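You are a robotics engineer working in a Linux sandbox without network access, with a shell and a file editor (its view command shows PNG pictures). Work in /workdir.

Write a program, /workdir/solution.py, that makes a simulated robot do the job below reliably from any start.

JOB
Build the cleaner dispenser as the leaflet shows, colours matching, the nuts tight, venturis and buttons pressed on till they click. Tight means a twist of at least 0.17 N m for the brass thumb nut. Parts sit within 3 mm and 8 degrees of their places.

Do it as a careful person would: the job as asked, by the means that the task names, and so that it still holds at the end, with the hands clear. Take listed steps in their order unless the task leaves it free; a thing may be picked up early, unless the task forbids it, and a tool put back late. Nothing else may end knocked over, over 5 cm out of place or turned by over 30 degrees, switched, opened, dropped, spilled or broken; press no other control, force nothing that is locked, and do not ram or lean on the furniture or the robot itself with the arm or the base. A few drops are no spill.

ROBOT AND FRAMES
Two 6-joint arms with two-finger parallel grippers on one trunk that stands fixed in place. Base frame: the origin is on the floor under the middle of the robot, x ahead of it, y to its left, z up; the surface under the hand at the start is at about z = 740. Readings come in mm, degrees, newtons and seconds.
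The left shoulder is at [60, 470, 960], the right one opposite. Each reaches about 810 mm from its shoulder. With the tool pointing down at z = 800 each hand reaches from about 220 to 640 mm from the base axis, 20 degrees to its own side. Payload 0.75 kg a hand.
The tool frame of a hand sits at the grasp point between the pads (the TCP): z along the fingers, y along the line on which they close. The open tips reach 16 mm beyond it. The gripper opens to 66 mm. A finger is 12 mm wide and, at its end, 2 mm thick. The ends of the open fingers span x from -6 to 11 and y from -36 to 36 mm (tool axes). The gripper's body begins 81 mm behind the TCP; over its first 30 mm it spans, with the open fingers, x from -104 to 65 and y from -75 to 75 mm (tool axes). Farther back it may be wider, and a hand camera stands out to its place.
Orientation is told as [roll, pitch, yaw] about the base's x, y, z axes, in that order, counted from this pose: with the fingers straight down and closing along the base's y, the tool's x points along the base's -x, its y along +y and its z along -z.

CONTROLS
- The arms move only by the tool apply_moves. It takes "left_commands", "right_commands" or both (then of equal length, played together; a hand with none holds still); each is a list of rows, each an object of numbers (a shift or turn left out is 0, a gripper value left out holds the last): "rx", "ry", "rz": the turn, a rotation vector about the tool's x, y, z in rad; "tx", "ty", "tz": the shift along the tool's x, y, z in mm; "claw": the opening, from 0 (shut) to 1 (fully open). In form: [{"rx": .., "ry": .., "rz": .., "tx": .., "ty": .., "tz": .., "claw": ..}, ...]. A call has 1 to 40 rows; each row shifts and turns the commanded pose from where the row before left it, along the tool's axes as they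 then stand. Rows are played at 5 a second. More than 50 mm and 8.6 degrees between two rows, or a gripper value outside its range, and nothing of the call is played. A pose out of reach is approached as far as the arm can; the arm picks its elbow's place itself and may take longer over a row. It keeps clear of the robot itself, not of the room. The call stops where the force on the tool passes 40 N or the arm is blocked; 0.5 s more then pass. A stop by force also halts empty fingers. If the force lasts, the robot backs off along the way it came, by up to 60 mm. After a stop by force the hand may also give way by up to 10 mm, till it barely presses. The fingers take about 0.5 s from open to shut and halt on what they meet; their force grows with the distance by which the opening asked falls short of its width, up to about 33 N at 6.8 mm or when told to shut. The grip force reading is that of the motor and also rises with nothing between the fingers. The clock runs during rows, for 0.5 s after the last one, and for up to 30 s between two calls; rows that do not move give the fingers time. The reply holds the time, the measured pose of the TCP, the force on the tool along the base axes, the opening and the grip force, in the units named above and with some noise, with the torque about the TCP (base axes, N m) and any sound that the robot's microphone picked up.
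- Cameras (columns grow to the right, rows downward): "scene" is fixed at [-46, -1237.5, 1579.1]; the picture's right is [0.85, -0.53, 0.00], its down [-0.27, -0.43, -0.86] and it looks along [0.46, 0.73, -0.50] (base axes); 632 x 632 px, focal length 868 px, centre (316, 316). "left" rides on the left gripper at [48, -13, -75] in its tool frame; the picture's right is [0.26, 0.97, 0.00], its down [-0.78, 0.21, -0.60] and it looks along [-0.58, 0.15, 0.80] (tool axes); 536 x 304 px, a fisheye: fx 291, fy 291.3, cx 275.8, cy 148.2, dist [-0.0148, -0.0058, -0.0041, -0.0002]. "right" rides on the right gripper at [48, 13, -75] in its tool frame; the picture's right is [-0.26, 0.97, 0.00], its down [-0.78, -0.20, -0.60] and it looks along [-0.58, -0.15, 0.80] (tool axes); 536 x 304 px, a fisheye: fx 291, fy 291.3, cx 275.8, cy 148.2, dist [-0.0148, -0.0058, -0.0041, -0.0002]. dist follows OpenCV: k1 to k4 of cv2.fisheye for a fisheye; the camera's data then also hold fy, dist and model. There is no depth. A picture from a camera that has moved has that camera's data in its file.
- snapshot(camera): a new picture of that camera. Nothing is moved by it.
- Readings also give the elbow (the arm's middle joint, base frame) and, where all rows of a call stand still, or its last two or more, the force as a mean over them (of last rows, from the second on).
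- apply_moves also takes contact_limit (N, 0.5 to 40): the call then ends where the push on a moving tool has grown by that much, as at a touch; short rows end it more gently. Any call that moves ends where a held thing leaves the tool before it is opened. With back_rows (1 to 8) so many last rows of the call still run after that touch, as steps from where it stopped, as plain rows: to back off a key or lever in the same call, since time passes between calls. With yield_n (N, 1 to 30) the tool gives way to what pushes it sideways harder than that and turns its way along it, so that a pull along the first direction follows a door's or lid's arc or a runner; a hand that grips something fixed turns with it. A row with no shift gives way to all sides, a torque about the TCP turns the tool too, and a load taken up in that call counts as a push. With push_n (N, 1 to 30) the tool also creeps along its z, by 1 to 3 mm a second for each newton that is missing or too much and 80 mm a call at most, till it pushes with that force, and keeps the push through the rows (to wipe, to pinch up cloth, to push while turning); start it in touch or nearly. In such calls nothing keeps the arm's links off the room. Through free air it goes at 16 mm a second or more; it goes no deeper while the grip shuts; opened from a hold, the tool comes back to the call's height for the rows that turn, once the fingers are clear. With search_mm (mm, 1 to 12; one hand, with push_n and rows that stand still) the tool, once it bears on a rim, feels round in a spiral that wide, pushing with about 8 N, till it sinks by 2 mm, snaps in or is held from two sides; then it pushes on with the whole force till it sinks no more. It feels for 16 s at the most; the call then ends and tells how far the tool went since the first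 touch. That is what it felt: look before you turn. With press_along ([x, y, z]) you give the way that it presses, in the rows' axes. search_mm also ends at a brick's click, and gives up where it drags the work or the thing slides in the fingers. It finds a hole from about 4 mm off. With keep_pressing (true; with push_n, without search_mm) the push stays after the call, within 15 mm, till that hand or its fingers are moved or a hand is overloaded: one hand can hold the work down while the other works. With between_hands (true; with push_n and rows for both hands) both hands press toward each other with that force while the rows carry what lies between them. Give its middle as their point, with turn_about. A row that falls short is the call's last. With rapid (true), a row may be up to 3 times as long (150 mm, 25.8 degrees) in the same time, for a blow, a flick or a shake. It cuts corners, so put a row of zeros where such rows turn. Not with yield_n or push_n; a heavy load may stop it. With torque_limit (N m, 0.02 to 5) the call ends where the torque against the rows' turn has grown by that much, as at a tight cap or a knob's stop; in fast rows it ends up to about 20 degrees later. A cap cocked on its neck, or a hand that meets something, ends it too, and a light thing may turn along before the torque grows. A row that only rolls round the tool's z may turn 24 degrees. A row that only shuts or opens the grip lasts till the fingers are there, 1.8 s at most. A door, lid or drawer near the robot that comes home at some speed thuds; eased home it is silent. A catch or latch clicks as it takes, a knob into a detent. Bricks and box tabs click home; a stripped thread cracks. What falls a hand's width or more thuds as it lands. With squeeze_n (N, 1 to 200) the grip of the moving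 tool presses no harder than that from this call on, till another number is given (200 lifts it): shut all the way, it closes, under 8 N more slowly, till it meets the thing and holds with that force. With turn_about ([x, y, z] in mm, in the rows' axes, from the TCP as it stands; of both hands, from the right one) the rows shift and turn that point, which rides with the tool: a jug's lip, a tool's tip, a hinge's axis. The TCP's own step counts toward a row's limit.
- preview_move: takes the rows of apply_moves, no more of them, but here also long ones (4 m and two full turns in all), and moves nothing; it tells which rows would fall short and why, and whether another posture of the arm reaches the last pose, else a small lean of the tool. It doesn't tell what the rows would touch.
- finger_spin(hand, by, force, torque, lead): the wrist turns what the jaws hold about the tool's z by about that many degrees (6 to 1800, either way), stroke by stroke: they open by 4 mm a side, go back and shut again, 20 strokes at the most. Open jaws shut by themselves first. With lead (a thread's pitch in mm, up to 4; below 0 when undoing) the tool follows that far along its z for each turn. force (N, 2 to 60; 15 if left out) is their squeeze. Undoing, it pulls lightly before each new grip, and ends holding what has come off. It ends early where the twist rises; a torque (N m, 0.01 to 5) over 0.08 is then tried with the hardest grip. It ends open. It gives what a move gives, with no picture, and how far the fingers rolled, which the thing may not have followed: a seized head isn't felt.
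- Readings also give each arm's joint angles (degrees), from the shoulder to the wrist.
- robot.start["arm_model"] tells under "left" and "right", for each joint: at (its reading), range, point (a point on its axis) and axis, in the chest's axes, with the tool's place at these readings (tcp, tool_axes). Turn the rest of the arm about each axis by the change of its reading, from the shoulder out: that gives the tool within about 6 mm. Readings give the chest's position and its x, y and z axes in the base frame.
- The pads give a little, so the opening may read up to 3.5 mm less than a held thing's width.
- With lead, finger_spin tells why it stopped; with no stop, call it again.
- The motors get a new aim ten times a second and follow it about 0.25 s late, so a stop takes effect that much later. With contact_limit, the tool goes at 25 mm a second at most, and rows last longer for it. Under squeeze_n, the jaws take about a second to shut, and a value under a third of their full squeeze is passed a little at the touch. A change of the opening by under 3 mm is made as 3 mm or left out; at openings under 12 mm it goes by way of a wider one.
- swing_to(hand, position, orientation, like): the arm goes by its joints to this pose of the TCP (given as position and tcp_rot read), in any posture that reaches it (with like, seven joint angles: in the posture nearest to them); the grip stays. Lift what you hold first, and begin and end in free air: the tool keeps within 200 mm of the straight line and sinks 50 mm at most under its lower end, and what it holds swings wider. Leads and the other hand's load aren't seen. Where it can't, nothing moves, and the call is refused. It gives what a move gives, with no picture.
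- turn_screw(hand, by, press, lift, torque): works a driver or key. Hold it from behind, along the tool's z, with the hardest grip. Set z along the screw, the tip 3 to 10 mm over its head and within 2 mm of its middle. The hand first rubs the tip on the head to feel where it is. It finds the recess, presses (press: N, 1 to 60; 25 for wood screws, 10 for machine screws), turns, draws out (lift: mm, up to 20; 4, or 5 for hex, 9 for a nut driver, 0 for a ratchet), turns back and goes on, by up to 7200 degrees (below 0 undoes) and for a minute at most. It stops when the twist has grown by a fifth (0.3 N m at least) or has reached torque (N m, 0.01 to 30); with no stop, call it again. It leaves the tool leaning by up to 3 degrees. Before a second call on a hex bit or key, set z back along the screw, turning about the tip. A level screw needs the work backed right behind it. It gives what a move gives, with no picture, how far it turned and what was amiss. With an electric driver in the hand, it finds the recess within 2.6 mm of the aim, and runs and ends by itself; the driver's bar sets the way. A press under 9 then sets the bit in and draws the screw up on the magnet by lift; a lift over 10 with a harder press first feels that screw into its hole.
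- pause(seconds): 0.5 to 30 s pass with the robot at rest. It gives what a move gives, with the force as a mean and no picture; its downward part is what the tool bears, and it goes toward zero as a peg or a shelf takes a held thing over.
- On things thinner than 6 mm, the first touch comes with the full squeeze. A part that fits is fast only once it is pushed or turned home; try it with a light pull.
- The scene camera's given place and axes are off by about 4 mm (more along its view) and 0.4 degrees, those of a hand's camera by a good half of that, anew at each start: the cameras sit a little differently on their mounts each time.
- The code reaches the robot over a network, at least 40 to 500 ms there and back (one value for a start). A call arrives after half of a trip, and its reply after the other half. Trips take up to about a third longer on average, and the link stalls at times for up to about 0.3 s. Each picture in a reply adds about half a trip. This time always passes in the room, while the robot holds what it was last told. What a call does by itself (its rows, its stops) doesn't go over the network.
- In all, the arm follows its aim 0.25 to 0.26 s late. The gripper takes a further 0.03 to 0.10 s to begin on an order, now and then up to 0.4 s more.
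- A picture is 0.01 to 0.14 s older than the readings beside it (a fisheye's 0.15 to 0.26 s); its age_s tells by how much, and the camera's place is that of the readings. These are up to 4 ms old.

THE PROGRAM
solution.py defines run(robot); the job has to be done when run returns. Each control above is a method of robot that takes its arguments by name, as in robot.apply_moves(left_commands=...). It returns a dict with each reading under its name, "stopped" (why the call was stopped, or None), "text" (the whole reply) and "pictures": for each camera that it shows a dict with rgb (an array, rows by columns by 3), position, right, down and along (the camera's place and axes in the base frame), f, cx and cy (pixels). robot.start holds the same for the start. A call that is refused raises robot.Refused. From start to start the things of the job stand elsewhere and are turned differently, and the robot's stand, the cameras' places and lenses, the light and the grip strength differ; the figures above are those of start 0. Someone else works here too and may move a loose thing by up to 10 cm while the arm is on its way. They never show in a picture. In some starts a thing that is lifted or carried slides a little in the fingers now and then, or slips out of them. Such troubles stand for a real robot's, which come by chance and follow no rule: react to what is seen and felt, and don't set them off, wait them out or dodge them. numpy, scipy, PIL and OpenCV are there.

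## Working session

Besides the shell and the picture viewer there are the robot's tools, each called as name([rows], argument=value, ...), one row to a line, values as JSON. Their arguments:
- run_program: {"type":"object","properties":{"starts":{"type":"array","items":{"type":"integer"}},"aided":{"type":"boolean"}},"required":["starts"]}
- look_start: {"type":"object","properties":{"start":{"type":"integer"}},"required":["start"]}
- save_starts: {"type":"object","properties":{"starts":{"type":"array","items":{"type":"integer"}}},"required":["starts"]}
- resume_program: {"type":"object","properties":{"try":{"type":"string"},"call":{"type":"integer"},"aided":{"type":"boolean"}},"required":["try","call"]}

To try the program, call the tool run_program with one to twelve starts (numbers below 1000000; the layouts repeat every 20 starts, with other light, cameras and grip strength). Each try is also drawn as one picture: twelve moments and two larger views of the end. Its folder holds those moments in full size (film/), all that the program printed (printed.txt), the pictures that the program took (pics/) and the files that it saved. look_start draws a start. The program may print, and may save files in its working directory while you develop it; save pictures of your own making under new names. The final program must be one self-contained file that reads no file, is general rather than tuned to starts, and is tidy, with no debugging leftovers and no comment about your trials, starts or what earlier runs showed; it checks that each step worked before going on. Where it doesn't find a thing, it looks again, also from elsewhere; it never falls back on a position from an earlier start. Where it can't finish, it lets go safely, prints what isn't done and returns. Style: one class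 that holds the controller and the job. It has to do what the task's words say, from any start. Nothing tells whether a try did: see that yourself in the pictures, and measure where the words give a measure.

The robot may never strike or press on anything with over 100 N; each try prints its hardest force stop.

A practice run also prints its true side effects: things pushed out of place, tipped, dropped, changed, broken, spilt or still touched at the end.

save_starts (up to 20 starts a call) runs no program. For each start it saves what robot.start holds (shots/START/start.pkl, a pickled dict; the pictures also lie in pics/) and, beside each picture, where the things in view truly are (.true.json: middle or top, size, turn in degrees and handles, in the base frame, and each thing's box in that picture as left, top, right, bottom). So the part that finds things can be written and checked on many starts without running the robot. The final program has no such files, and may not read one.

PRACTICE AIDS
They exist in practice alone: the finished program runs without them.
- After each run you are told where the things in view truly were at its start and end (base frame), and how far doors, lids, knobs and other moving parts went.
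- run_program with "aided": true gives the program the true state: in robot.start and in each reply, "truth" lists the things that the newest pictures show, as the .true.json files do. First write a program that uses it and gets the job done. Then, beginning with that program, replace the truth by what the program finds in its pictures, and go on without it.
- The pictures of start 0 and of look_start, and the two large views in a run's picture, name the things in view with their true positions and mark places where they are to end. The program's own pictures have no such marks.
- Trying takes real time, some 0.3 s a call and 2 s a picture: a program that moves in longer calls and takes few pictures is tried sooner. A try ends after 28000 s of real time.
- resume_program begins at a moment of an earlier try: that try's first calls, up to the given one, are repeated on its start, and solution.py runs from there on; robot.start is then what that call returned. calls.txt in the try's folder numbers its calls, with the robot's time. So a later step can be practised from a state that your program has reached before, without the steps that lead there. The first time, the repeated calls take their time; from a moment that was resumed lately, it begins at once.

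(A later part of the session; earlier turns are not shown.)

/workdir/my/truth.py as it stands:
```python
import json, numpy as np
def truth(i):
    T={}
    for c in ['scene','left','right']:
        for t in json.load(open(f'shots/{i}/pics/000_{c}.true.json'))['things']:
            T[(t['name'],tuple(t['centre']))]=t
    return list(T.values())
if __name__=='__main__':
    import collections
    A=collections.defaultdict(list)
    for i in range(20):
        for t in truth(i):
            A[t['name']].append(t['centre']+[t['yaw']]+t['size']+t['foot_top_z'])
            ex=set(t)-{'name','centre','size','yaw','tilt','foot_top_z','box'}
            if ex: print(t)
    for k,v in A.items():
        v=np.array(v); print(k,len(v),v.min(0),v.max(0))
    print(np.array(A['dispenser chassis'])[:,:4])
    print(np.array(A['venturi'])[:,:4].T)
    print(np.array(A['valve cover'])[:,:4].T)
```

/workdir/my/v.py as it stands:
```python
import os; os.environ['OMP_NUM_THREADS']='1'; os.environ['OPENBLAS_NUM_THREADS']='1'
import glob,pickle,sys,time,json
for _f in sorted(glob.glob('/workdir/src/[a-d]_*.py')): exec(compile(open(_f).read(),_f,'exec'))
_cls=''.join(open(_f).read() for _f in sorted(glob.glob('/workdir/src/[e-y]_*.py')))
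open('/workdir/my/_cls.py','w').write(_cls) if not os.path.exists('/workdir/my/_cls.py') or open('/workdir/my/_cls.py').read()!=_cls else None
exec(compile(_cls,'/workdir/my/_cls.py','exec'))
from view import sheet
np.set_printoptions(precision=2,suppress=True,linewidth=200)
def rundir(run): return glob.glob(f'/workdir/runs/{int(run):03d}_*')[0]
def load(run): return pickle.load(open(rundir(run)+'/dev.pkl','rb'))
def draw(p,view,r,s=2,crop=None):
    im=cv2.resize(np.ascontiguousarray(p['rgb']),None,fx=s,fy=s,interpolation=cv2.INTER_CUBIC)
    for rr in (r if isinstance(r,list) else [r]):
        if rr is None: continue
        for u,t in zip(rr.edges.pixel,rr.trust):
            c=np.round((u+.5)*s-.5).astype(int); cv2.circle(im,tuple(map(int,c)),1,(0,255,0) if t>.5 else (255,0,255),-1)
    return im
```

```bash
cd /workdir; cat src/h_handle* src/i_job*
```

```text
    # ------------------------------------------------------------ handling

    def insist(self, stopped):
        if stopped:
            raise RuntimeError(stopped)

    def persist(self, step, *arguments):
        """Does a step, taking it up again after each setback."""
        for tries_left in range(7, -1, -1):
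            try:
                return step(*arguments)
            except RuntimeError as setback:
                print(f"setback: {setback}")
                self.recover()
                if not tries_left:
                    raise

    def recover(self):
        """Notes what has slipped from the fingers and lifts the hands off the work."""
        for arm in self.arms:
            if arm.held and arm.opening < arm.grasp.width - 5:
                self.lose(arm.held)
                arm.held, self.upset = None, True
            tool = self.tool(arm)
            if tool[2, 3] < TABLE + 110:
                self.glide(arm, shift(0, 0, 25) @ tool, step=15)

    def travel(self, arm, goal, opening=None):
        """Goes up, across and down to a pose, only as high as the things on the way ask for."""
        start, obstacles, load = self.tool(arm), self.obstacles(), arm.held
        width = max(arm.opening, opening or 0)
        angles = self.angles_for(arm, goal, upright_angles(arm, goal))
        corners = [start, goal]
        if abs(angles[5] - arm.angles[5]) > np.radians(120):
            corners.insert(1, links(arm, (angles + arm.angles) / 2 + arm.offsets)[0])
        for level in range(25, 130, 20) if load else (115,):
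            raised_corners = []
            for tool in corners:
                low = min(lowest_point(tool, width), carry(tool @ load.frame, load.solid.skin)[:, 2].min() if load else np.inf)
                raised_corners.append(shift(0, 0, max(0.0, TABLE + level - low)) @ tool)
            path = [tool for ends in zip(raised_corners, raised_corners[1:]) for tool in between(*ends, 15, 6)]
            if all(self.gaps(tool, width, obstacles, load).min() > 14 for tool in path):
                break
        waypoints = [tool for tool in raised_corners if not any(np.allclose(tool, end) for end in (start, goal))]
        self.insist(self.glide(arm, *waypoints, goal, rest=2, opening=opening))

    def approach(self, arm, goal, at, opening=None):
        """Travels to a pose in free air, and learns there how the joints lag."""
        self.travel(arm, self.lead_in(arm, goal, at), opening)
        self.insist(self.settle(arm, goal, learning=0.85))

    def park(self, arm):
        self.travel(arm, pose(leaning(-20 * arm.side, 0), [320, 430 * arm.side, 950]), FULL_OPENING)

    def arm_for(self, thing):
        return self.left if thing.kind in LEFT_HAND_KINDS else self.right

    def take_turn(self, arm):
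        """Sends the other arm out of the way."""
        other = self.arms[arm is self.left]
        if self.tool(other)[1, 3] * other.side < 400 or self.tool(other)[2, 3] < 900:
            self.park(other)

    def seek(self, thing):
        """Looks for a missing thing around where it last was, and then all over the table."""
        arm = self.arm_for(thing)
        for distance, angles in ((230, (0, 0, 0)), (320, (10, 30, 0)), (320, (10, -30, 0))):
            if thing.frame is None and thing.last is not None:
                self.take_turn(arm)
                self.review(self.look_at(arm, np.r_[thing.last[:2], TABLE], distance, *angles))
        for looker in (arm, self.arms[arm is self.left]):
            if thing.frame is None:
                self.take_turn(looker)
                self.survey(looker, [thing])
        if thing.frame is None:
            raise RuntimeError(f"a {thing.kind} is not to be found")

    def pick(self, arm, thing, grasp):
        """Takes a thing after a last look at it."""
        expected = self.place_of(thing)
        self.approach(arm, hover_over(expected @ grasp.frame), PAD, room_for(grasp.width))
        self.loosen(thing, table_spread(thing, expected) * np.array([0.5, 0.5, 0, 0.5, 0.5, 0.4]))
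        self.review(self.look(arm), thing, needed=True)
        if thing.frame is None or np.linalg.norm(pose_twist(inverse(expected) @ self.place_of(thing)) * [1, 1, 1, 50, 50, 50]) > 12:
            raise RuntimeError(f"the {thing.kind} is not where it was")
        self.align(arm, self.place_of(thing) @ grasp.frame, PAD, 1.5)
        frame = inverse(self.tool(arm)) @ self.place_of(thing)
        self.set_fingers(arm, 0)
        if not -4.5 < arm.opening - grasp.width < 2:
            self.set_fingers(arm, room_for(grasp.width))
            self.lose(thing)
            raise RuntimeError(f"the fingers did not close on the {thing.kind}")
        point = carry(frame, grasp.point)
        across = frame[:3, :3] @ grasp.frame[:3, 1] if grasp.flat else unit([0, 1, 0] - frame[1, 2] * frame[:3, 2])
        axes = turn(np.cross(across, [0, 1, 0])) @ frame[:3, :3]
        arm.held, arm.grasp = thing, grasp
        spin = 2.5 if thing.kind not in ROUND_KINDS and not grasp.flat else 0.4
        self.put_down(thing, arm, pose(axes, point * [1, 0, 1] - axes @ grasp.point), [0.8, 0.25, 0.8, spin, 2, spin], point)

    def let_go(self, arm, holder, frame, spread):
        """Opens the fingers, notes where the thing should now be and lifts the hand off it."""
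        thing, arm.held = arm.held, None
        self.put_down(thing, holder, frame, spread, carry(frame, thing.solid.middle))
        self.set_fingers(arm, room_for(arm.grasp.width))
        self.lift_off(arm)

    def lift_off(self, arm):
        tool = self.tool(arm)
        self.glide(arm, shift(0, 0, 12) @ tool, hover_over(tool), step=15, rest=2)

    def inspect(self, arm):
        """Looks at how the held thing sits, which may have slid."""
        view = self.look(arm)
        self.remeasure(view, arm.held, [3, 0.3, 3, 1, 8, 1])
        return view

    def set_down(self, arm, place):
        """Puts the held thing on the table."""
        thing = arm.held
        place = self.best_release(arm, thing, thing.frame, place, arm.grasp.width, self.obstacles())[1]
        self.travel(arm, shift(0, 0, 22) @ place @ inverse(thing.frame))
        self.inspect(arm)
        goal = shift(0, 0, -0.5) @ place @ inverse(thing.frame)
        self.insist(self.glide(arm, self.lead_in(arm, goal, PAD)))
        self.settle(arm, goal)
        frame = levelled(self.place_of(thing))
        self.let_go(arm, None, frame, table_spread(thing, frame))
        self.review(self.look(arm), thing)

    def move_aside(self, arm, thing, avoid, target=None):
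        for place in self.free_places(arm, thing, avoid, target):
            grasp = self.choose_grasp(arm, thing, place)
            if grasp:
                self.pick(arm, thing, grasp)
                return self.set_down(arm, place)
        raise RuntimeError(f"no way to move the {thing.kind}")

    # ------------------------------------------------------------ making room

    def swept(self, thing, goal):
        """The points that a thing passes over on its way to a goal."""
        start = self.place_of(thing)
        change = wrap(heading(goal[:3, 0]) - heading(start[:3, 0]))
        return np.vstack([carry(standing(*start[:2, 3] + share * (goal - start)[:2, 3], heading(start[:3, 0]) + share * change),
                                thing.solid.skin[::3]) for share in np.linspace(0, 1, 12)])

    def in_the_way(self, zone, margin, mover):
        tree = cKDTree(zone[:, :2])
        return [thing for thing in self.known() if thing.holder is None and thing.kind not in ("chassis", "rack") and thing is not mover
                and tree.query(carry(thing.frame, thing.solid.skin)[:, :2])[0].min() < margin]

    def clear_way(self, mover, goal, margin):
        """Puts aside whatever a thing would meet on its way to a goal."""
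        zone = self.swept(mover, goal)
        while True:
            for thing in self.things:
                self.seek(thing)
            blockers = self.in_the_way(zone, margin, mover)
            if not blockers:
                return
            thing = min(blockers, key=lambda blocker: blocker.frame[0, 3])
            self.take_turn(self.arm_for(thing))
            self.move_aside(self.arm_for(thing), thing, zone)

    def draw_chassis_near(self):
        """Drags the chassis by a valve to where both arms reach it from above."""
        chassis = self.chassis
        for _ in range(5):
            askew = wrap(heading(chassis.frame[:3, 0]) + 90)
            goal = standing(BUILD_PLACE[0] + min(abs(askew), 25) / 3, BUILD_PLACE[1], np.clip(askew, -10, 10) - 90)
            if np.linalg.norm((goal - chassis.frame)[:2, 3]) < 13 and abs(askew) < 25:
                return
            self.clear_way(chassis, goal, 16)
            arm, grasp = self.choose_arm(chassis, goal)
            self.take_turn(arm)
            self.travel(arm, shift(0, 0, 15) @ hover_over(chassis.frame @ grasp.frame), room_for(grasp.width))
            if self.measure(self.look(arm), chassis):
                self.drag_chassis(arm, grasp, goal)
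            self.find_chassis(arm)
        raise RuntimeError("the chassis does not come to its place")

    def drag_chassis(self, arm, grasp, goal):
        """Pulls the chassis to its place by the middle valve, or a short way toward it by another."""
        self.insist(self.glide(arm, self.lead_in(arm, self.chassis.frame @ grasp.frame, PAD)))
        self.settle(arm, self.chassis.frame @ grasp.frame)
        self.set_fingers(arm, 0)
        grip = inverse(self.chassis.frame) @ self.tool(arm)
        if grasp.point[0]:
            goal = shift(*60 * unit((goal - self.chassis.frame)[:3, 3])) @ self.chassis.frame
        for _ in range(3):
            way = (goal @ grip - self.tool(arm))[:3, 3] * [1, 1, 0]
            if np.linalg.norm(way) < 6 or self.glide(arm, goal @ grip, step=15, force=DRAG_FORCE * unit(way), rest=3):
                break
        self.chassis.frame = levelled(self.tool(arm) @ inverse(grip))
        self.relax(arm)
        self.set_fingers(arm, room_for(grasp.width))

    def draw_cover_near(self):
        """Rakes the cover in with the open fingers till it can be taken from above."""
        arm, cover = self.right, self.cover
        for _ in range(4):
            self.lose(cover)
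            self.seek(cover)
            outward = (cover.frame[:3, 3] - arm.shoulder) * [1, 1, 0]
            if np.linalg.norm(outward) < REACH - 8:
                return self.clear_way(cover, cover.frame, 12)
            across = cover.frame[:3, 1] * np.sign(cover.frame[:3, 1] @ outward)
            pull = np.linalg.norm(outward) - REACH + 20
            self.clear_way(cover, shift(*-pull * across) @ cover.frame, 18)
            self.take_turn(arm)
            self.rake(arm, across, pull)
        raise RuntimeError("the cover does not come within reach")

    def rake(self, arm, across, pull):
        cover = self.cover

        def behind(gap, tilt):
            return pose(leaning(heading(across), tilt), cover.frame[:3, 3] + (cover.solid.high[1] + gap) * across + 7 * UP) @ shift(*-FINGERTIP)

        tilt = min(range(8, 60, 2), key=lambda tilt: strain(arm, behind(24, tilt)))
        touching = 5 + 7 * np.tan(np.radians(tilt + 11))
        self.approach(arm, raised(arm, behind(touching + 8, tilt), 30, FINGERTIP), FINGERTIP, FULL_OPENING)
        self.loosen(cover, [1.5, 1.5, 0, 0, 0, 1])
        self.review(self.look(arm), cover, needed=True)
        if cover.frame is None:
            raise RuntimeError("the cover is not where it was")
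        self.align(arm, behind(touching + 8, tilt), FINGERTIP, 2.5)
        self.glide(arm, behind(touching - pull, tilt), step=10, rest=3)
        tool = self.tool(arm)
        cover.frame = shift(*across * (across @ (tool - behind(touching, tilt))[:3, 3])) @ cover.frame
        self.glide(arm, shift(*8 * across + 25 * UP) @ tool, step=10)

    def get_ready(self):
        for arm in self.arms:
            self.relax(arm)
            self.park(arm)
        self.find_chassis(self.left)
        for arm in self.arms:
            self.calibrate(arm, CALIBRATION_VIEWS)
            self.survey(arm, [thing for thing in self.things if self.arm_for(thing) is arm], 3)
```

```bash
cd /workdir; cat src/j_fit* src/k_nut*; echo -------; cat my/dev.py; echo -------; cat my/ed.py; echo ------; cat solution.py; ls src my
```

```text
    # ------------------------------------------------------------ fitting

    def off_seat(self, thing, seat):
        """Where a thing is, counted from its seat on the chassis."""
        return inverse(self.chassis.frame @ seat) @ self.place_of(thing)

    def over_seat(self, arm, seat, height):
        """The pose of the tool with the held thing so high over its seat."""
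        thing = arm.held
        level = min(height, SEATS["cover"][1] - 4 - seat[2, 3] if thing is self.cover else 0)
        return raised(arm, self.chassis.frame @ seat @ shift(0, 0, level) @ inverse(thing.frame), height - level, thing.frame[:3, 3])

    def check_chassis(self, view):
        if not self.remeasure(view, self.chassis, [6, 6, 0, 0, 0, 2]):
            self.find_chassis(view.arm)
            raise RuntimeError("the chassis has moved")

    def offer(self, arm, seat, sinks=2.5):
        """Lets the held thing down, feeling around if need be, till it has entered its place. Gives the seat, turned to suit."""
        thing = arm.held
        entry = SEATS[thing.kind][1] - seat[2, 3]
        seat = inverse(self.chassis.frame) @ self.best_release(
            arm, thing, thing.frame, self.chassis.frame @ seat, arm.grasp.width, self.obstacles())[1]
        self.approach(arm, self.over_seat(arm, seat, entry + 9), thing.frame[:3, 3])
        for aside in TRIAL_SHIFTS:
            self.check_chassis(self.inspect(arm))
            trial = shift(*aside, 0) @ seat
            self.align(arm, self.over_seat(arm, trial, entry + 3), thing.frame[:3, 3], 0.7)
            self.insist(self.settle(arm, self.over_seat(arm, trial, entry - 6)))
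            if self.off_seat(thing, seat)[2, 3] < entry - sinks:
                return seat
            self.glide(arm, shift(0, 0, 10) @ self.tool(arm), step=6)
        raise RuntimeError(f"the {thing.kind} does not enter its place")

    def lower(self, arm, seat, clearance=0.0):
        """Lets the held thing down to its seat, shaking it where it catches."""
        for aside in ((0, 0), (2, 0), (-2, 0), (0, 3), (0, -3), (0, 0)):
            self.insist(self.settle(arm, self.over_seat(arm, shift(*aside, 0) @ seat, clearance - 1.5)))
            if self.off_seat(arm.held, seat)[2, 3] < clearance + 2:
                return
        raise RuntimeError(f"the {arm.held.kind} does not go down")

    def press_home(self, arm):
        """Presses down, harder and harder, till it clicks."""
        angles = arm.angles
        for force in PRESSING_FORCES[:3] if arm.held else PRESSING_FORCES:
            if self.has_clicked() or self.swing(arm, pressing_aim(arm, angles, force)):
                break

    def press_on_top(self, thing):
        """Presses on a part with the fingertips of the handier arm."""
        height, opening, azimuths = PRESS_POINTS[thing.kind]
        obstacles = self.obstacles([thing])

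        def touch(azimuth, tilt, above):
            return levelled(self.place_of(thing), self.place_of(thing)[2, 3] + height + above) @ pose(leaning(azimuth, tilt), [0, 0, 0]) @ shift(*-FINGERTIP)

        cost, arm, way = min(((self.pose_cost(arm, touch(*way, 0), opening - 13, obstacles) + way[1] / 2, arm, way)
                              for arm in self.arms for way in product(azimuths, range(0, 25, 4))), key=lambda option: option[0])
        if cost == np.inf:
            raise RuntimeError(f"no way to press the {thing.kind}")
        self.take_turn(arm)
        self.approach(arm, raised(arm, touch(*way, 0), 25, FINGERTIP), FINGERTIP, opening)
        view = self.look(arm)
        self.check_chassis(view)
        self.measure(view, thing)
        self.align(arm, raised(arm, touch(*way, 0), 14, FINGERTIP), FINGERTIP, 1.0)
        self.insist(self.settle(arm, raised(arm, touch(*way, 0), -3, FINGERTIP)))
        self.press_home(arm)
        self.relax(arm)
        self.lift_off(arm)

    def has_clicked(self):
        return any(word in line for line in self.heard.splitlines() if line.startswith("heard") for word in ("snap", "click"))

    def leave_seated(self, arm, seat):
        """Lets go of a thing on its seat and looks whether it sits there."""
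        thing = arm.held
        self.relax(arm)
        self.let_go(arm, self.chassis, seat, [0.7, 0.7, 0.5, 1, 1, 0.1 if thing.kind in ROUND_KINDS else 1])
        if thing.kind == "piston":
            thing.solid = make_solid(pieces_of("seated piston", thing.colour))
        view = self.look(arm)
        self.measure(view, self.chassis)
        seen = self.share_shown(view, thing) > 0.6 if thing.kind == "piston" else self.remeasure(view, thing, [2, 2, 5, 6, 6, 0])
        off = self.off_seat(thing, seat)
        if not seen or np.linalg.norm(off[:3, 3]) > 2.5 or angle_between(off[:3, 2], UP) > 6:
            raise RuntimeError(f"the {thing.kind} does not sit in its place")

    def fetch(self, arm, kind, colour, seat):
        """Takes up the handiest loose part of a kind."""
        if arm.held:
            return
        self.take_turn(arm)
        loose = [thing for thing in self.things if thing.kind == kind and colour in (None, thing.colour) and not thing.fitted]
        for thing in loose:
            self.seek(thing)
        options = [(thing, self.choose_grasp(arm, thing, self.chassis.frame @ seat)) for thing in loose]
        thing, grasp = min(options, key=lambda option: option[1].cost if option[1] else np.inf)
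        if grasp is None:
            raise RuntimeError(f"no way to take the {kind}")
        self.pick(arm, thing, grasp)

    def seat_for(self, kind, x):
        if kind == "tip":
            venturi = min((thing for thing in self.things if thing.kind == "venturi"), key=lambda thing: abs(thing.frame[0, 3] - x))
            return shift(*carry(venturi.frame, [0, 0, 32])[:2], SEATS[kind][0])
        return shift(x, VENTURI_ROW if kind == "venturi" else VALVE_ROW, SEATS[kind][0])

    def install(self, kind, colour, x):
        arm, seat = self.left if kind in LEFT_HAND_KINDS else self.right, self.seat_for(kind, x)
        self.fetch(arm, kind, colour, seat)
        self.heard = ""
        thing, seat = arm.held, self.offer(arm, seat)
        if kind == "nut":
            seat = shift(0, 0, THREAD_LENGTH) @ seat
        self.lower(arm, seat)
        if kind in PRESS_POINTS and arm.grasp.tilt < 10:
            self.press_home(arm)
        self.leave_seated(arm, seat)
        for _ in range(3):
            if kind in PRESS_POINTS and not self.has_clicked():
                self.press_on_top(thing)
        if kind == "nut":
            self.tighten(thing)
        thing.fitted = True

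    # ------------------------------------------------------------ tightening

    def around_nut(self, arm, nut, degrees, above=0.0):
        """The tool at a nut, rolled clockwise. Only the wrist's joints have to move to keep the pads' middle on the nut."""
        wrist = carry(self.place_of(nut), (WRIST + FINGERTIP[2] + 3.5 + above) * UP)
        axes = leaning(bearing(arm, wrist), 0) @ about_z(degrees) @ turn([0, -PAD[0] / (WRIST + PAD[2]), 0])
        return pose(axes, wrist + WRIST * axes[:, 2])

    def roll_aim(self, arm, nut, degrees, above=0.0):
        tool = self.around_nut(arm, nut, degrees, above)
        return aim_for(arm, self.angles_for(arm, tool, upright_angles(arm, tool)), 0)

    def grip_nut(self, arm, nut, degrees):
        """Rolls the open fingers to an angle above a nut, looks how far it has got and grips it."""
        self.insist(self.swing(arm, self.roll_aim(arm, nut, degrees, 20)))
        self.loosen(self.chassis, [1, 1, 0, 0, 0, 0.4])
        self.loosen(nut, [0, 0, 1, 0, 0, 0])
        if not self.measure(self.look(arm), nut):
            raise RuntimeError("the nut is not to be seen on its stud")
        self.align(arm, self.around_nut(arm, nut, degrees), PAD, 1.6)
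        self.set_fingers(arm, 0)
        if abs(arm.opening - NUT_WIDTH) > 2:
            raise RuntimeError("the fingers did not close on the nut")

    def release_nut(self, arm):
        self.relax(arm)
        self.set_fingers(arm, room_for(NUT_WIDTH))
        self.glide(arm, shift(0, 0, 20) @ self.tool(arm), step=15)

    def run_nut_down(self, arm, nut):
        """One long stroke of the wrist. Tells whether the nut has come to bear."""
        self.grip_nut(arm, nut, -STROKE)
        aims = [self.roll_aim(arm, nut, degrees) for degrees in np.linspace(-STROKE, STROKE, 41)[1:]]
        stopped = self.play_aims(arm, aims, rest=0, torque_limit=SNUG)
        bears = "torque" in (stopped or "") or arm.torque[2] > SNUG + WRIST_FRICTION
        self.release_nut(arm)
        self.insist(not bears and stopped)
        return bears

    def pull_nut_tight(self, arm, nut):
        """Turns a nut on by small steps, as far as the grip allows. Gives the greatest twist (N m)."""
        self.grip_nut(arm, nut, 0)
        twist = 0.0
        for degrees in range(8, 60, 6):
            if twist > AMPLY_TIGHT or self.swing(arm, self.roll_aim(arm, nut, degrees)):
                break
            twist = max(twist, arm.torque[2] - WRIST_FRICTION)
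        self.release_nut(arm)
        return twist

    def tighten(self, nut):
        arm = min(self.arms, key=lambda arm: strain(arm, self.around_nut(arm, nut, 0)))
        self.take_turn(arm)
        self.approach(arm, self.around_nut(arm, nut, 0, 25), PAD, room_for(NUT_WIDTH))
        self.check_chassis(self.look(arm))
        for _ in range(12):
            if self.run_nut_down(arm, nut) and self.pull_nut_tight(arm, nut) > TIGHT and nut.frame[2, 3] < SEATS["nut"][0] + 4:
                return
        raise RuntimeError("the nut does not get tight")
-------
"""dev harness: logging, checkpoints, truth comparison"""
from v import *
import traceback,copy
class Proxy:
    def __init__(s,robot,n=0): s._r=robot; s.n=n; s.start=robot.start; s.Refused=robot.Refused; s.truth={}; s.t=0
    def __getattr__(s,name):
        f=getattr(s._r,name)
        def g(**k):
            s.n+=1; r=f(**k); s.t=r.get('time',s.t)
            if name!='snapshot': s.last=r
            if r.get('truth'): s.truth=r['truth']
            return r
        return g
def r1(x): return np.round(np.asarray(x,float),1).tolist()
def ps(F): return r1(np.r_[F[:3,3],heading(F[:3,0]),angle_between(F[:3,2],UP)])
class Dev(Assembler):
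    pics=None; verbose=1
    def log(s,*a): print(f'[{s.robot.n} {s.robot.t:.0f}s]',*a,flush=True)
    def call(s,control,**k):
        r=super().call(control,**k)
        odd=[l for l in r['text'].split('\n') if any(w in l.lower() for w in('snap ','click','sound','thud','crack','stopped','left the','reach','heard','sank','roll','twist'))]
        if odd or r['stopped']: s.log(control,'|',r['stopped'],'|',' / '.join(odd)[:400])
        if control=='snapshot': s._p=r['pictures'][k['camera']]
        return r
    def look(s,arm):
        v=super().look(arm); v.rec=dict(s._p,cam=arm.hand,tag=str(s.robot.n),C=s.camera(arm),mount=arm.mount,opening=arm.opening,balance=v.balance,angles=arm.angles,fits=[],things=[(t.kind,t.colour,s.place_of(t)) for t in s.known()]); s.pics.append(v.rec); return v
    def measure(s,view,thing,*a):
        b=s.place_of(thing); bt=s.tool(view.arm); r=super().measure(view,thing,*a)
        if r: view.rec['fits'].append((r.edges.pixel,r.trust)); view.rec['C']=s.camera(view.arm)
        if s.verbose>1: 
            c=lambda T,F:carry(inverse(T)@F,thing.solid.middle)
            s.log('  see',len(s.pics)-1,thing.kind,thing.colour,None if r is None else (round(r.quality,2),round(r.support),round(r.surprise,1)),'d(tool)',r1(c(s.tool(view.arm),s.place_of(thing))-c(bt,b)))
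        return r
    def pick(s,arm,thing,grasp):
        s.log('pick',arm.hand,thing.kind,thing.colour,ps(s.place_of(thing)),'tilt',grasp.tilt,'w',grasp.width,'cost',round(grasp.cost,1)); super().pick(arm,thing,grasp); s.log('  held',arm.opening,'pt',r1(carry(thing.frame,grasp.point)))
    def drag_chassis(s,arm,g,goal):
        s.log('drag',arm.hand,g.tilt,g.point[0],ps(s.chassis.frame)); super().drag_chassis(arm,g,goal); s.log('  dragged',ps(s.chassis.frame))
    def find_chassis(s,arm): super().find_chassis(arm); s.log('  found',ps(s.chassis.frame))
    def set_down(s,arm,place): s.log('set_down',ps(place)); t=arm.held; super().set_down(arm,place); s.log('  lies',t.frame is not None and ps(t.frame))
    _seat=None
    def rel(s,t):
        o=s.off_seat(t,s._seat); q=s._seat[:3,:3]
        return r1(np.r_[q@o[:3,3],np.degrees(q@pose_twist(o)[3:])])
    def over_seat(s,arm,seat,h):
        if s._seat is None or abs(s._seat[2,3]-seat[2,3])>.1 or np.linalg.norm((s._seat-seat)[:2,3])>6 or np.abs(s._seat-seat)[:3,:3].max()>.01: s._seat=seat
        return super().over_seat(arm,seat,h)
    def settle(s,arm,goal,learning=0.0):
        a0=arm.angles; want=s.angles_for(arm,goal,a0); r=super().settle(arm,goal,learning); d=lambda x:np.degrees(x).round(2)
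        if s.verbose>2: print('      trav',d(want-a0),'miss',d(arm.angles-want),'lag',d(arm.lag))
        if s.verbose>1: s.log('    settle miss',r1(-s.miss(arm,goal,PAD)),*(('rel',s.rel(arm.held)) if arm.held and s._seat is not None else ()))
        return r
    def swing(s,arm,aim,**k):
        r=super().swing(arm,aim,**k)
        if s._twisting: s._tz+=(arm.torque[2],)
        if s._pressing: s.log('    press',r1(s.tool(arm)[:3,3]-s._p0),s.robot.last[arm.hand+'_contact_force'])
        return r
    _pressing=False
    def press_home(s,arm):
        s._pressing=True; s._p0=s.tool(arm)[:3,3]
        try: return super().press_home(arm)
        finally: s._pressing=False
    def leave_seated(s,arm,seat):
        t=arm.held; s._seat=seat; s.log('  leaving',s.rel(t))
        try: super().leave_seated(arm,seat)
        finally: s.log('  left',t.kind,t.colour,t.frame is not None and s.rel(t)); s._seat=None
    def play_aims(s,arm,aims,**k):
        r=super().play_aims(arm,aims,**k)
        if 'torque_limit' in k: s.log('    turned to',r1(np.degrees(arm.angles[5])),'lim',k['torque_limit'],'Tz',arm.torque[2],'open',arm.opening,'in tool',r1(carry(inverse(s.tool(arm))@s.place_of(s._nut),9*UP)),s.robot.last[arm.hand+'_contact_force'])
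        return r
    def pull_nut_tight(s,arm,nut):
        s._twisting=True
        try: t=super().pull_nut_tight(arm,nut)
        finally: s._twisting=False
        s.log('    TWIST',round(t,2),s._tz); s._tz=(); return t
    _twisting=False; _tz=()
    def grip_nut(s,arm,nut,deg):
        s._nut=nut; super().grip_nut(arm,nut,deg); s._tz=(); s.log('    nut',r1(nut.frame[:3,3]),'chassis',ps(s.chassis.frame),'in tool',r1(carry(inverse(s.tool(arm))@s.place_of(nut),9*UP)))
    def save(s,name):
        st={k:v for k,v in vars(s).items() if k not in('robot','pics','_p','_nut')}
        pickle.dump((s.robot.n,st),open(f'ck_{name}.pkl','wb')); s.log('CHECKPOINT',name)
    def truth(s,*kinds):
        for t in s.robot.truth if isinstance(s.robot.truth,list) else []:
            if any(k in t['name'] for k in kinds): print('     T',t['name'],t['centre'],t.get('foot_top_z'),t.get('yaw'),t.get('tilt'))
def begin(robot,ck=None,cls=Dev):
    if ck is None: J=cls(Proxy(robot))
    else:
        n,st=pickle.load(open(rundir(ck[0])+f'/ck_{ck[1]}.pkl','rb')); J=cls.__new__(cls); J.__dict__.update(st); J.robot=Proxy(robot,n)
        for t in J.things: t.solid=make_solid(pieces_of('seated piston' if t.kind=='piston' and t.fitted else t.kind,t.colour)); t.__dict__.setdefault('last',None)
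    J.pics=[]; return J
def guarded(J,f):
    t0=time.time()
    try: f()
    except Exception: traceback.print_exc(file=sys.stdout)
    J.log('real',round(time.time()-t0),'cpu',round(time.process_time()))
    pickle.dump(dict(pics=J.pics,start=J.robot.start),open('dev.pkl','wb'))
-------
def sub(p,a,b):
    p='/workdir/'+p; s=open(p).read(); assert s.count(a)==1,(p,a,s.count(a)); open(p,'w').write(s.replace(a,b))
------
import sys; sys.path.insert(0,'/workdir/my')
from dev import *
def run(robot):
    J=begin(robot,(39,'nuts')); J.verbose=1
    def f():
        arm=J.left; nut=[t for t in J.things if t.kind=='nut' and t.frame[0,3]<0][0]
        def rows(n,deg,lim):
            a=arm.angles[5]
            r=J.call('apply_moves',**{arm.hand+'_commands':[{'rz':np.radians(deg)}]*n},torque_limit=lim)
            J.log('ROWS',n,deg,lim,'turned',r1(np.degrees(arm.angles[5]-a)),'Tz',arm.torque,'open',arm.opening,r[arm.hand+'_gripper_force'],'in tool',r1(carry(inverse(J.tool(arm))@J.place_of(nut),9*UP)))
        for lim,deg in ((.17,1),(.21,1),(.25,1),(.3,1),(.3,2.5),(.4,1)):
            J.grip_nut(arm,nut,0); rows(16,deg,lim); J.call('pause',seconds=1); J.log('after',arm.torque); J.release_nut(arm)
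    guarded(J,f)
my:
__pycache__
_cls.py
a.png
b.png
ba.py
cam.py
ch.pkl
ch1.0.pkl
ch1.6.pkl
ch2.2.pkl
dev.py
ed.py
lib.py
masks.pkl
mock.py
models.py
scene_0.png
scene_12.png
scene_18.png
scene_6.png
sheet.py
t1.py
t10.py
t11.py
t12.py
t13.py
t14.py
t15.py
t16.py
t17.py
t18.py
t19.py
t2.py
t20.py
t21.py
t22.py
t23.py
t3.py
t30.py
t31.py
t32.py
t33.py
t4.py
t4b.py
t5.py
t6.py
t7.py
t8.py
t9.py
truth.py
v.py
view.py

src:
a_geom.py
b_parts.py
c_vision.py
d_arm.py
d_grasp.py
e_core.py
f_sense.py
g_plan.py
h_handle.py
i_job.py
j_fit.py
k_nut.py
```

```bash
cd /workdir; cat my/v.py; echo ------; cat my/mock.py; echo ------; cat my/view.py; echo -----; echo; cat runs/040*/printed.txt | cut -c1-260 | head -60
```

```text
import os; os.environ['OMP_NUM_THREADS']='1'; os.environ['OPENBLAS_NUM_THREADS']='1'
import glob,pickle,sys,time,json
for _f in sorted(glob.glob('/workdir/src/[a-d]_*.py')): exec(compile(open(_f).read(),_f,'exec'))
_cls=''.join(open(_f).read() for _f in sorted(glob.glob('/workdir/src/[e-y]_*.py')))
open('/workdir/my/_cls.py','w').write(_cls) if not os.path.exists('/workdir/my/_cls.py') or open('/workdir/my/_cls.py').read()!=_cls else None
exec(compile(_cls,'/workdir/my/_cls.py','exec'))
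from view import sheet
np.set_printoptions(precision=2,suppress=True,linewidth=200)
def rundir(run): return glob.glob(f'/workdir/runs/{int(run):03d}_*')[0]
def load(run): return pickle.load(open(rundir(run)+'/dev.pkl','rb'))
def draw(p,view,r,s=2,crop=None):
    im=cv2.resize(np.ascontiguousarray(p['rgb']),None,fx=s,fy=s,interpolation=cv2.INTER_CUBIC)
    for rr in (r if isinstance(r,list) else [r]):
        if rr is None: continue
        for u,t in zip(rr.edges.pixel,rr.trust):
            c=np.round((u+.5)*s-.5).astype(int); cv2.circle(im,tuple(map(int,c)),1,(0,255,0) if t>.5 else (255,0,255),-1)
    return im
------
"""planner check over the 20 layouts, no simulation"""
from dev import *
from truth import truth
KIND={'chassis':'chassis','cover':'cover','venturi':'venturi','piston':'piston','tip':'tip','spring':'spring','button':'button'}
def layout(i,cls=Dev):
    S=pickle.load(open(f'/workdir/shots/{i}/start.pkl','rb')); J=cls(SimpleNamespace(start=S,n=0,t=0))
    for t in truth(i):
        w=t['name'].split(); kind=w[-1]; F=standing(*t['centre'][:2],t['yaw'],743 if kind=='tip' else 740)
        F=F@shift(8,-2,0) if kind=='chassis' else F@shift(0,7,0) if kind=='venturi' else F
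        for th in J.things:
            if th.kind==kind and th.frame is None and (th.colour==w[0] or w[0] not in HUES): th.frame=F; break
    tips=[t for t in J.known() if t.kind=='tip']
    if len(tips)==3: J.rack.frame=standing(*np.mean([t.frame[:2,3] for t in tips],0),heading(tips[0].frame[:3,0]))
    return J
------
import sys,pickle,numpy as np,cv2
from PIL import Image
def sheet(ims,cols,scale=1,name='my/a.png',labels=None):
    ims=[cv2.resize(np.ascontiguousarray(i),None,fx=scale,fy=scale,interpolation=cv2.INTER_CUBIC) for i in ims]
    H=max(i.shape[0] for i in ims);W=max(i.shape[1] for i in ims)
    rows=(len(ims)+cols-1)//cols; o=np.zeros((rows*H,cols*W,3),np.uint8)
    for k,i in enumerate(ims):
        if labels: cv2.putText(i,str(labels[k]),(4,14),0,.5,(255,255,0),1,cv2.LINE_AA)
        o[k//cols*H:k//cols*H+i.shape[0],k%cols*W:k%cols*W+i.shape[1]]=i
    Image.fromarray(o).save(name if name.startswith('/') else '/workdir/'+name)
if __name__=='__main__':
    # RUN "[idx]" cols scale [crop] [nofit]
    import glob
    D=pickle.load(open(glob.glob(f'/workdir/runs/{int(sys.argv[1]):03d}_*')[0]+'/dev.pkl','rb'))['pics']
    ix=[i%len(D) for i in eval(sys.argv[2]) if i<len(D)]; s=float(sys.argv[4]); ims=[]
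    for i in ix:
        im=cv2.resize(np.ascontiguousarray(D[i]['rgb']),None,fx=s,fy=s,interpolation=cv2.INTER_CUBIC)
        if 'nofit' not in sys.argv:
            for px,tr in D[i].get('fits',[]):
                for u,t in zip(px,tr): cv2.circle(im,tuple(map(int,np.round((u+.5)*s-.5))),0 if s<1.5 else 1,(0,255,0) if t>.5 else (255,0,255),-1)
        if 'crop' in sys.argv: im=im[:int(200*s),int(160*s):int(390*s)]
        ims.append(im)
    sheet(ims,int(sys.argv[3]),1,labels=[f"{i} {D[i].get('tag','')}" for i in ix])
-----

[764 1416s]     nut [-109.9, 47.0, 48.9] chassis [294.6, -71.6, 740.0, -85.7, 0.0] in tool [4.5, 0.0, 11.6]
[765 1421s] apply_moves | stopped in row 14 (left hand): the torque grew by the amount asked; the commanded pose is now the measured one | stopped in row 14 (left hand): the torque grew by the amount asked; the commanded pose is now the measured one
[765 1421s] ROWS 16 1 0.17 turned -12.2 Tz [0.2, 0.06, 0.03] open 23.3 33.3 in tool [5.5, -0.3, 11.5]
[766 1423s] after [0.17, 0.16, 0.0]
[777 1438s]     nut [-109.9, 47.0, 48.8] chassis [294.5, -71.5, 740.0, -85.7, 0.0] in tool [4.8, -0.3, 11.8]
[778 1444s] apply_moves | stopped in row 15 (left hand): the torque grew by the amount asked; the commanded pose is now the measured one | stopped in row 15 (left hand): the torque grew by the amount asked; the commanded pose is now the measured one
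[778 1444s] ROWS 16 1 0.21 turned -13.1 Tz [0.11, 0.0, 0.03] open 23.3 32.7 in tool [5.9, -0.4, 11.6]
[779 1446s] after [0.15, 0.14, 0.02]
[790 1461s]     nut [-109.9, 47.0, 48.8] chassis [294.5, -71.5, 740.0, -85.7, 0.0] in tool [4.3, -0.2, 11.8]
[791 1469s] apply_moves | stopped in row 16 (left hand): the torque grew by the amount asked; the commanded pose is now the measured one | stopped in row 16 (left hand): the torque grew by the amount asked; the commanded pose is now the measured one
[791 1469s] ROWS 16 1 0.25 turned -15.2 Tz [0.12, 0.23, -0.1] open 23.3 32.8 in tool [5.8, -0.5, 11.6]
[792 1471s] after [0.12, 0.29, -0.08]
[803 1486s]     nut [-109.9, 47.0, 48.7] chassis [294.6, -71.4, 740.0, -85.7, 0.0] in tool [4.2, -0.0, 11.6]
[804 1492s] ROWS 16 1 0.3 turned -15.3 Tz [0.08, 0.18, 0.45] open 23.3 32.9 in tool [5.4, -0.2, 11.3]
[805 1494s] after [0.07, 0.25, 0.28]
[816 1509s]     nut [-109.9, 47.0, 48.7] chassis [294.7, -71.3, 740.0, -85.7, 0.0] in tool [3.8, -0.2, 11.8]
[817 1516s] ROWS 16 2.5 0.3 turned -39.7 Tz [0.04, 0.26, 0.25] open 23.4 33.2 in tool [6.0, -0.7, 11.9]
[818 1518s] after [0.15, 0.31, 0.21]
[829 1533s]     nut [-109.9, 47.0, 48.8] chassis [294.7, -71.3, 740.0, -85.7, 0.0] in tool [4.2, -0.2, 11.3]
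[830 1539s] ROWS 16 1 0.4 turned -15.2 Tz [0.03, 0.1, 0.36] open 23.3 33.3 in tool [5.0, -0.4, 11.3]
[831 1540s] after [-0.05, 0.17, 0.29]
[835 1547s] real 252 cpu 2
```

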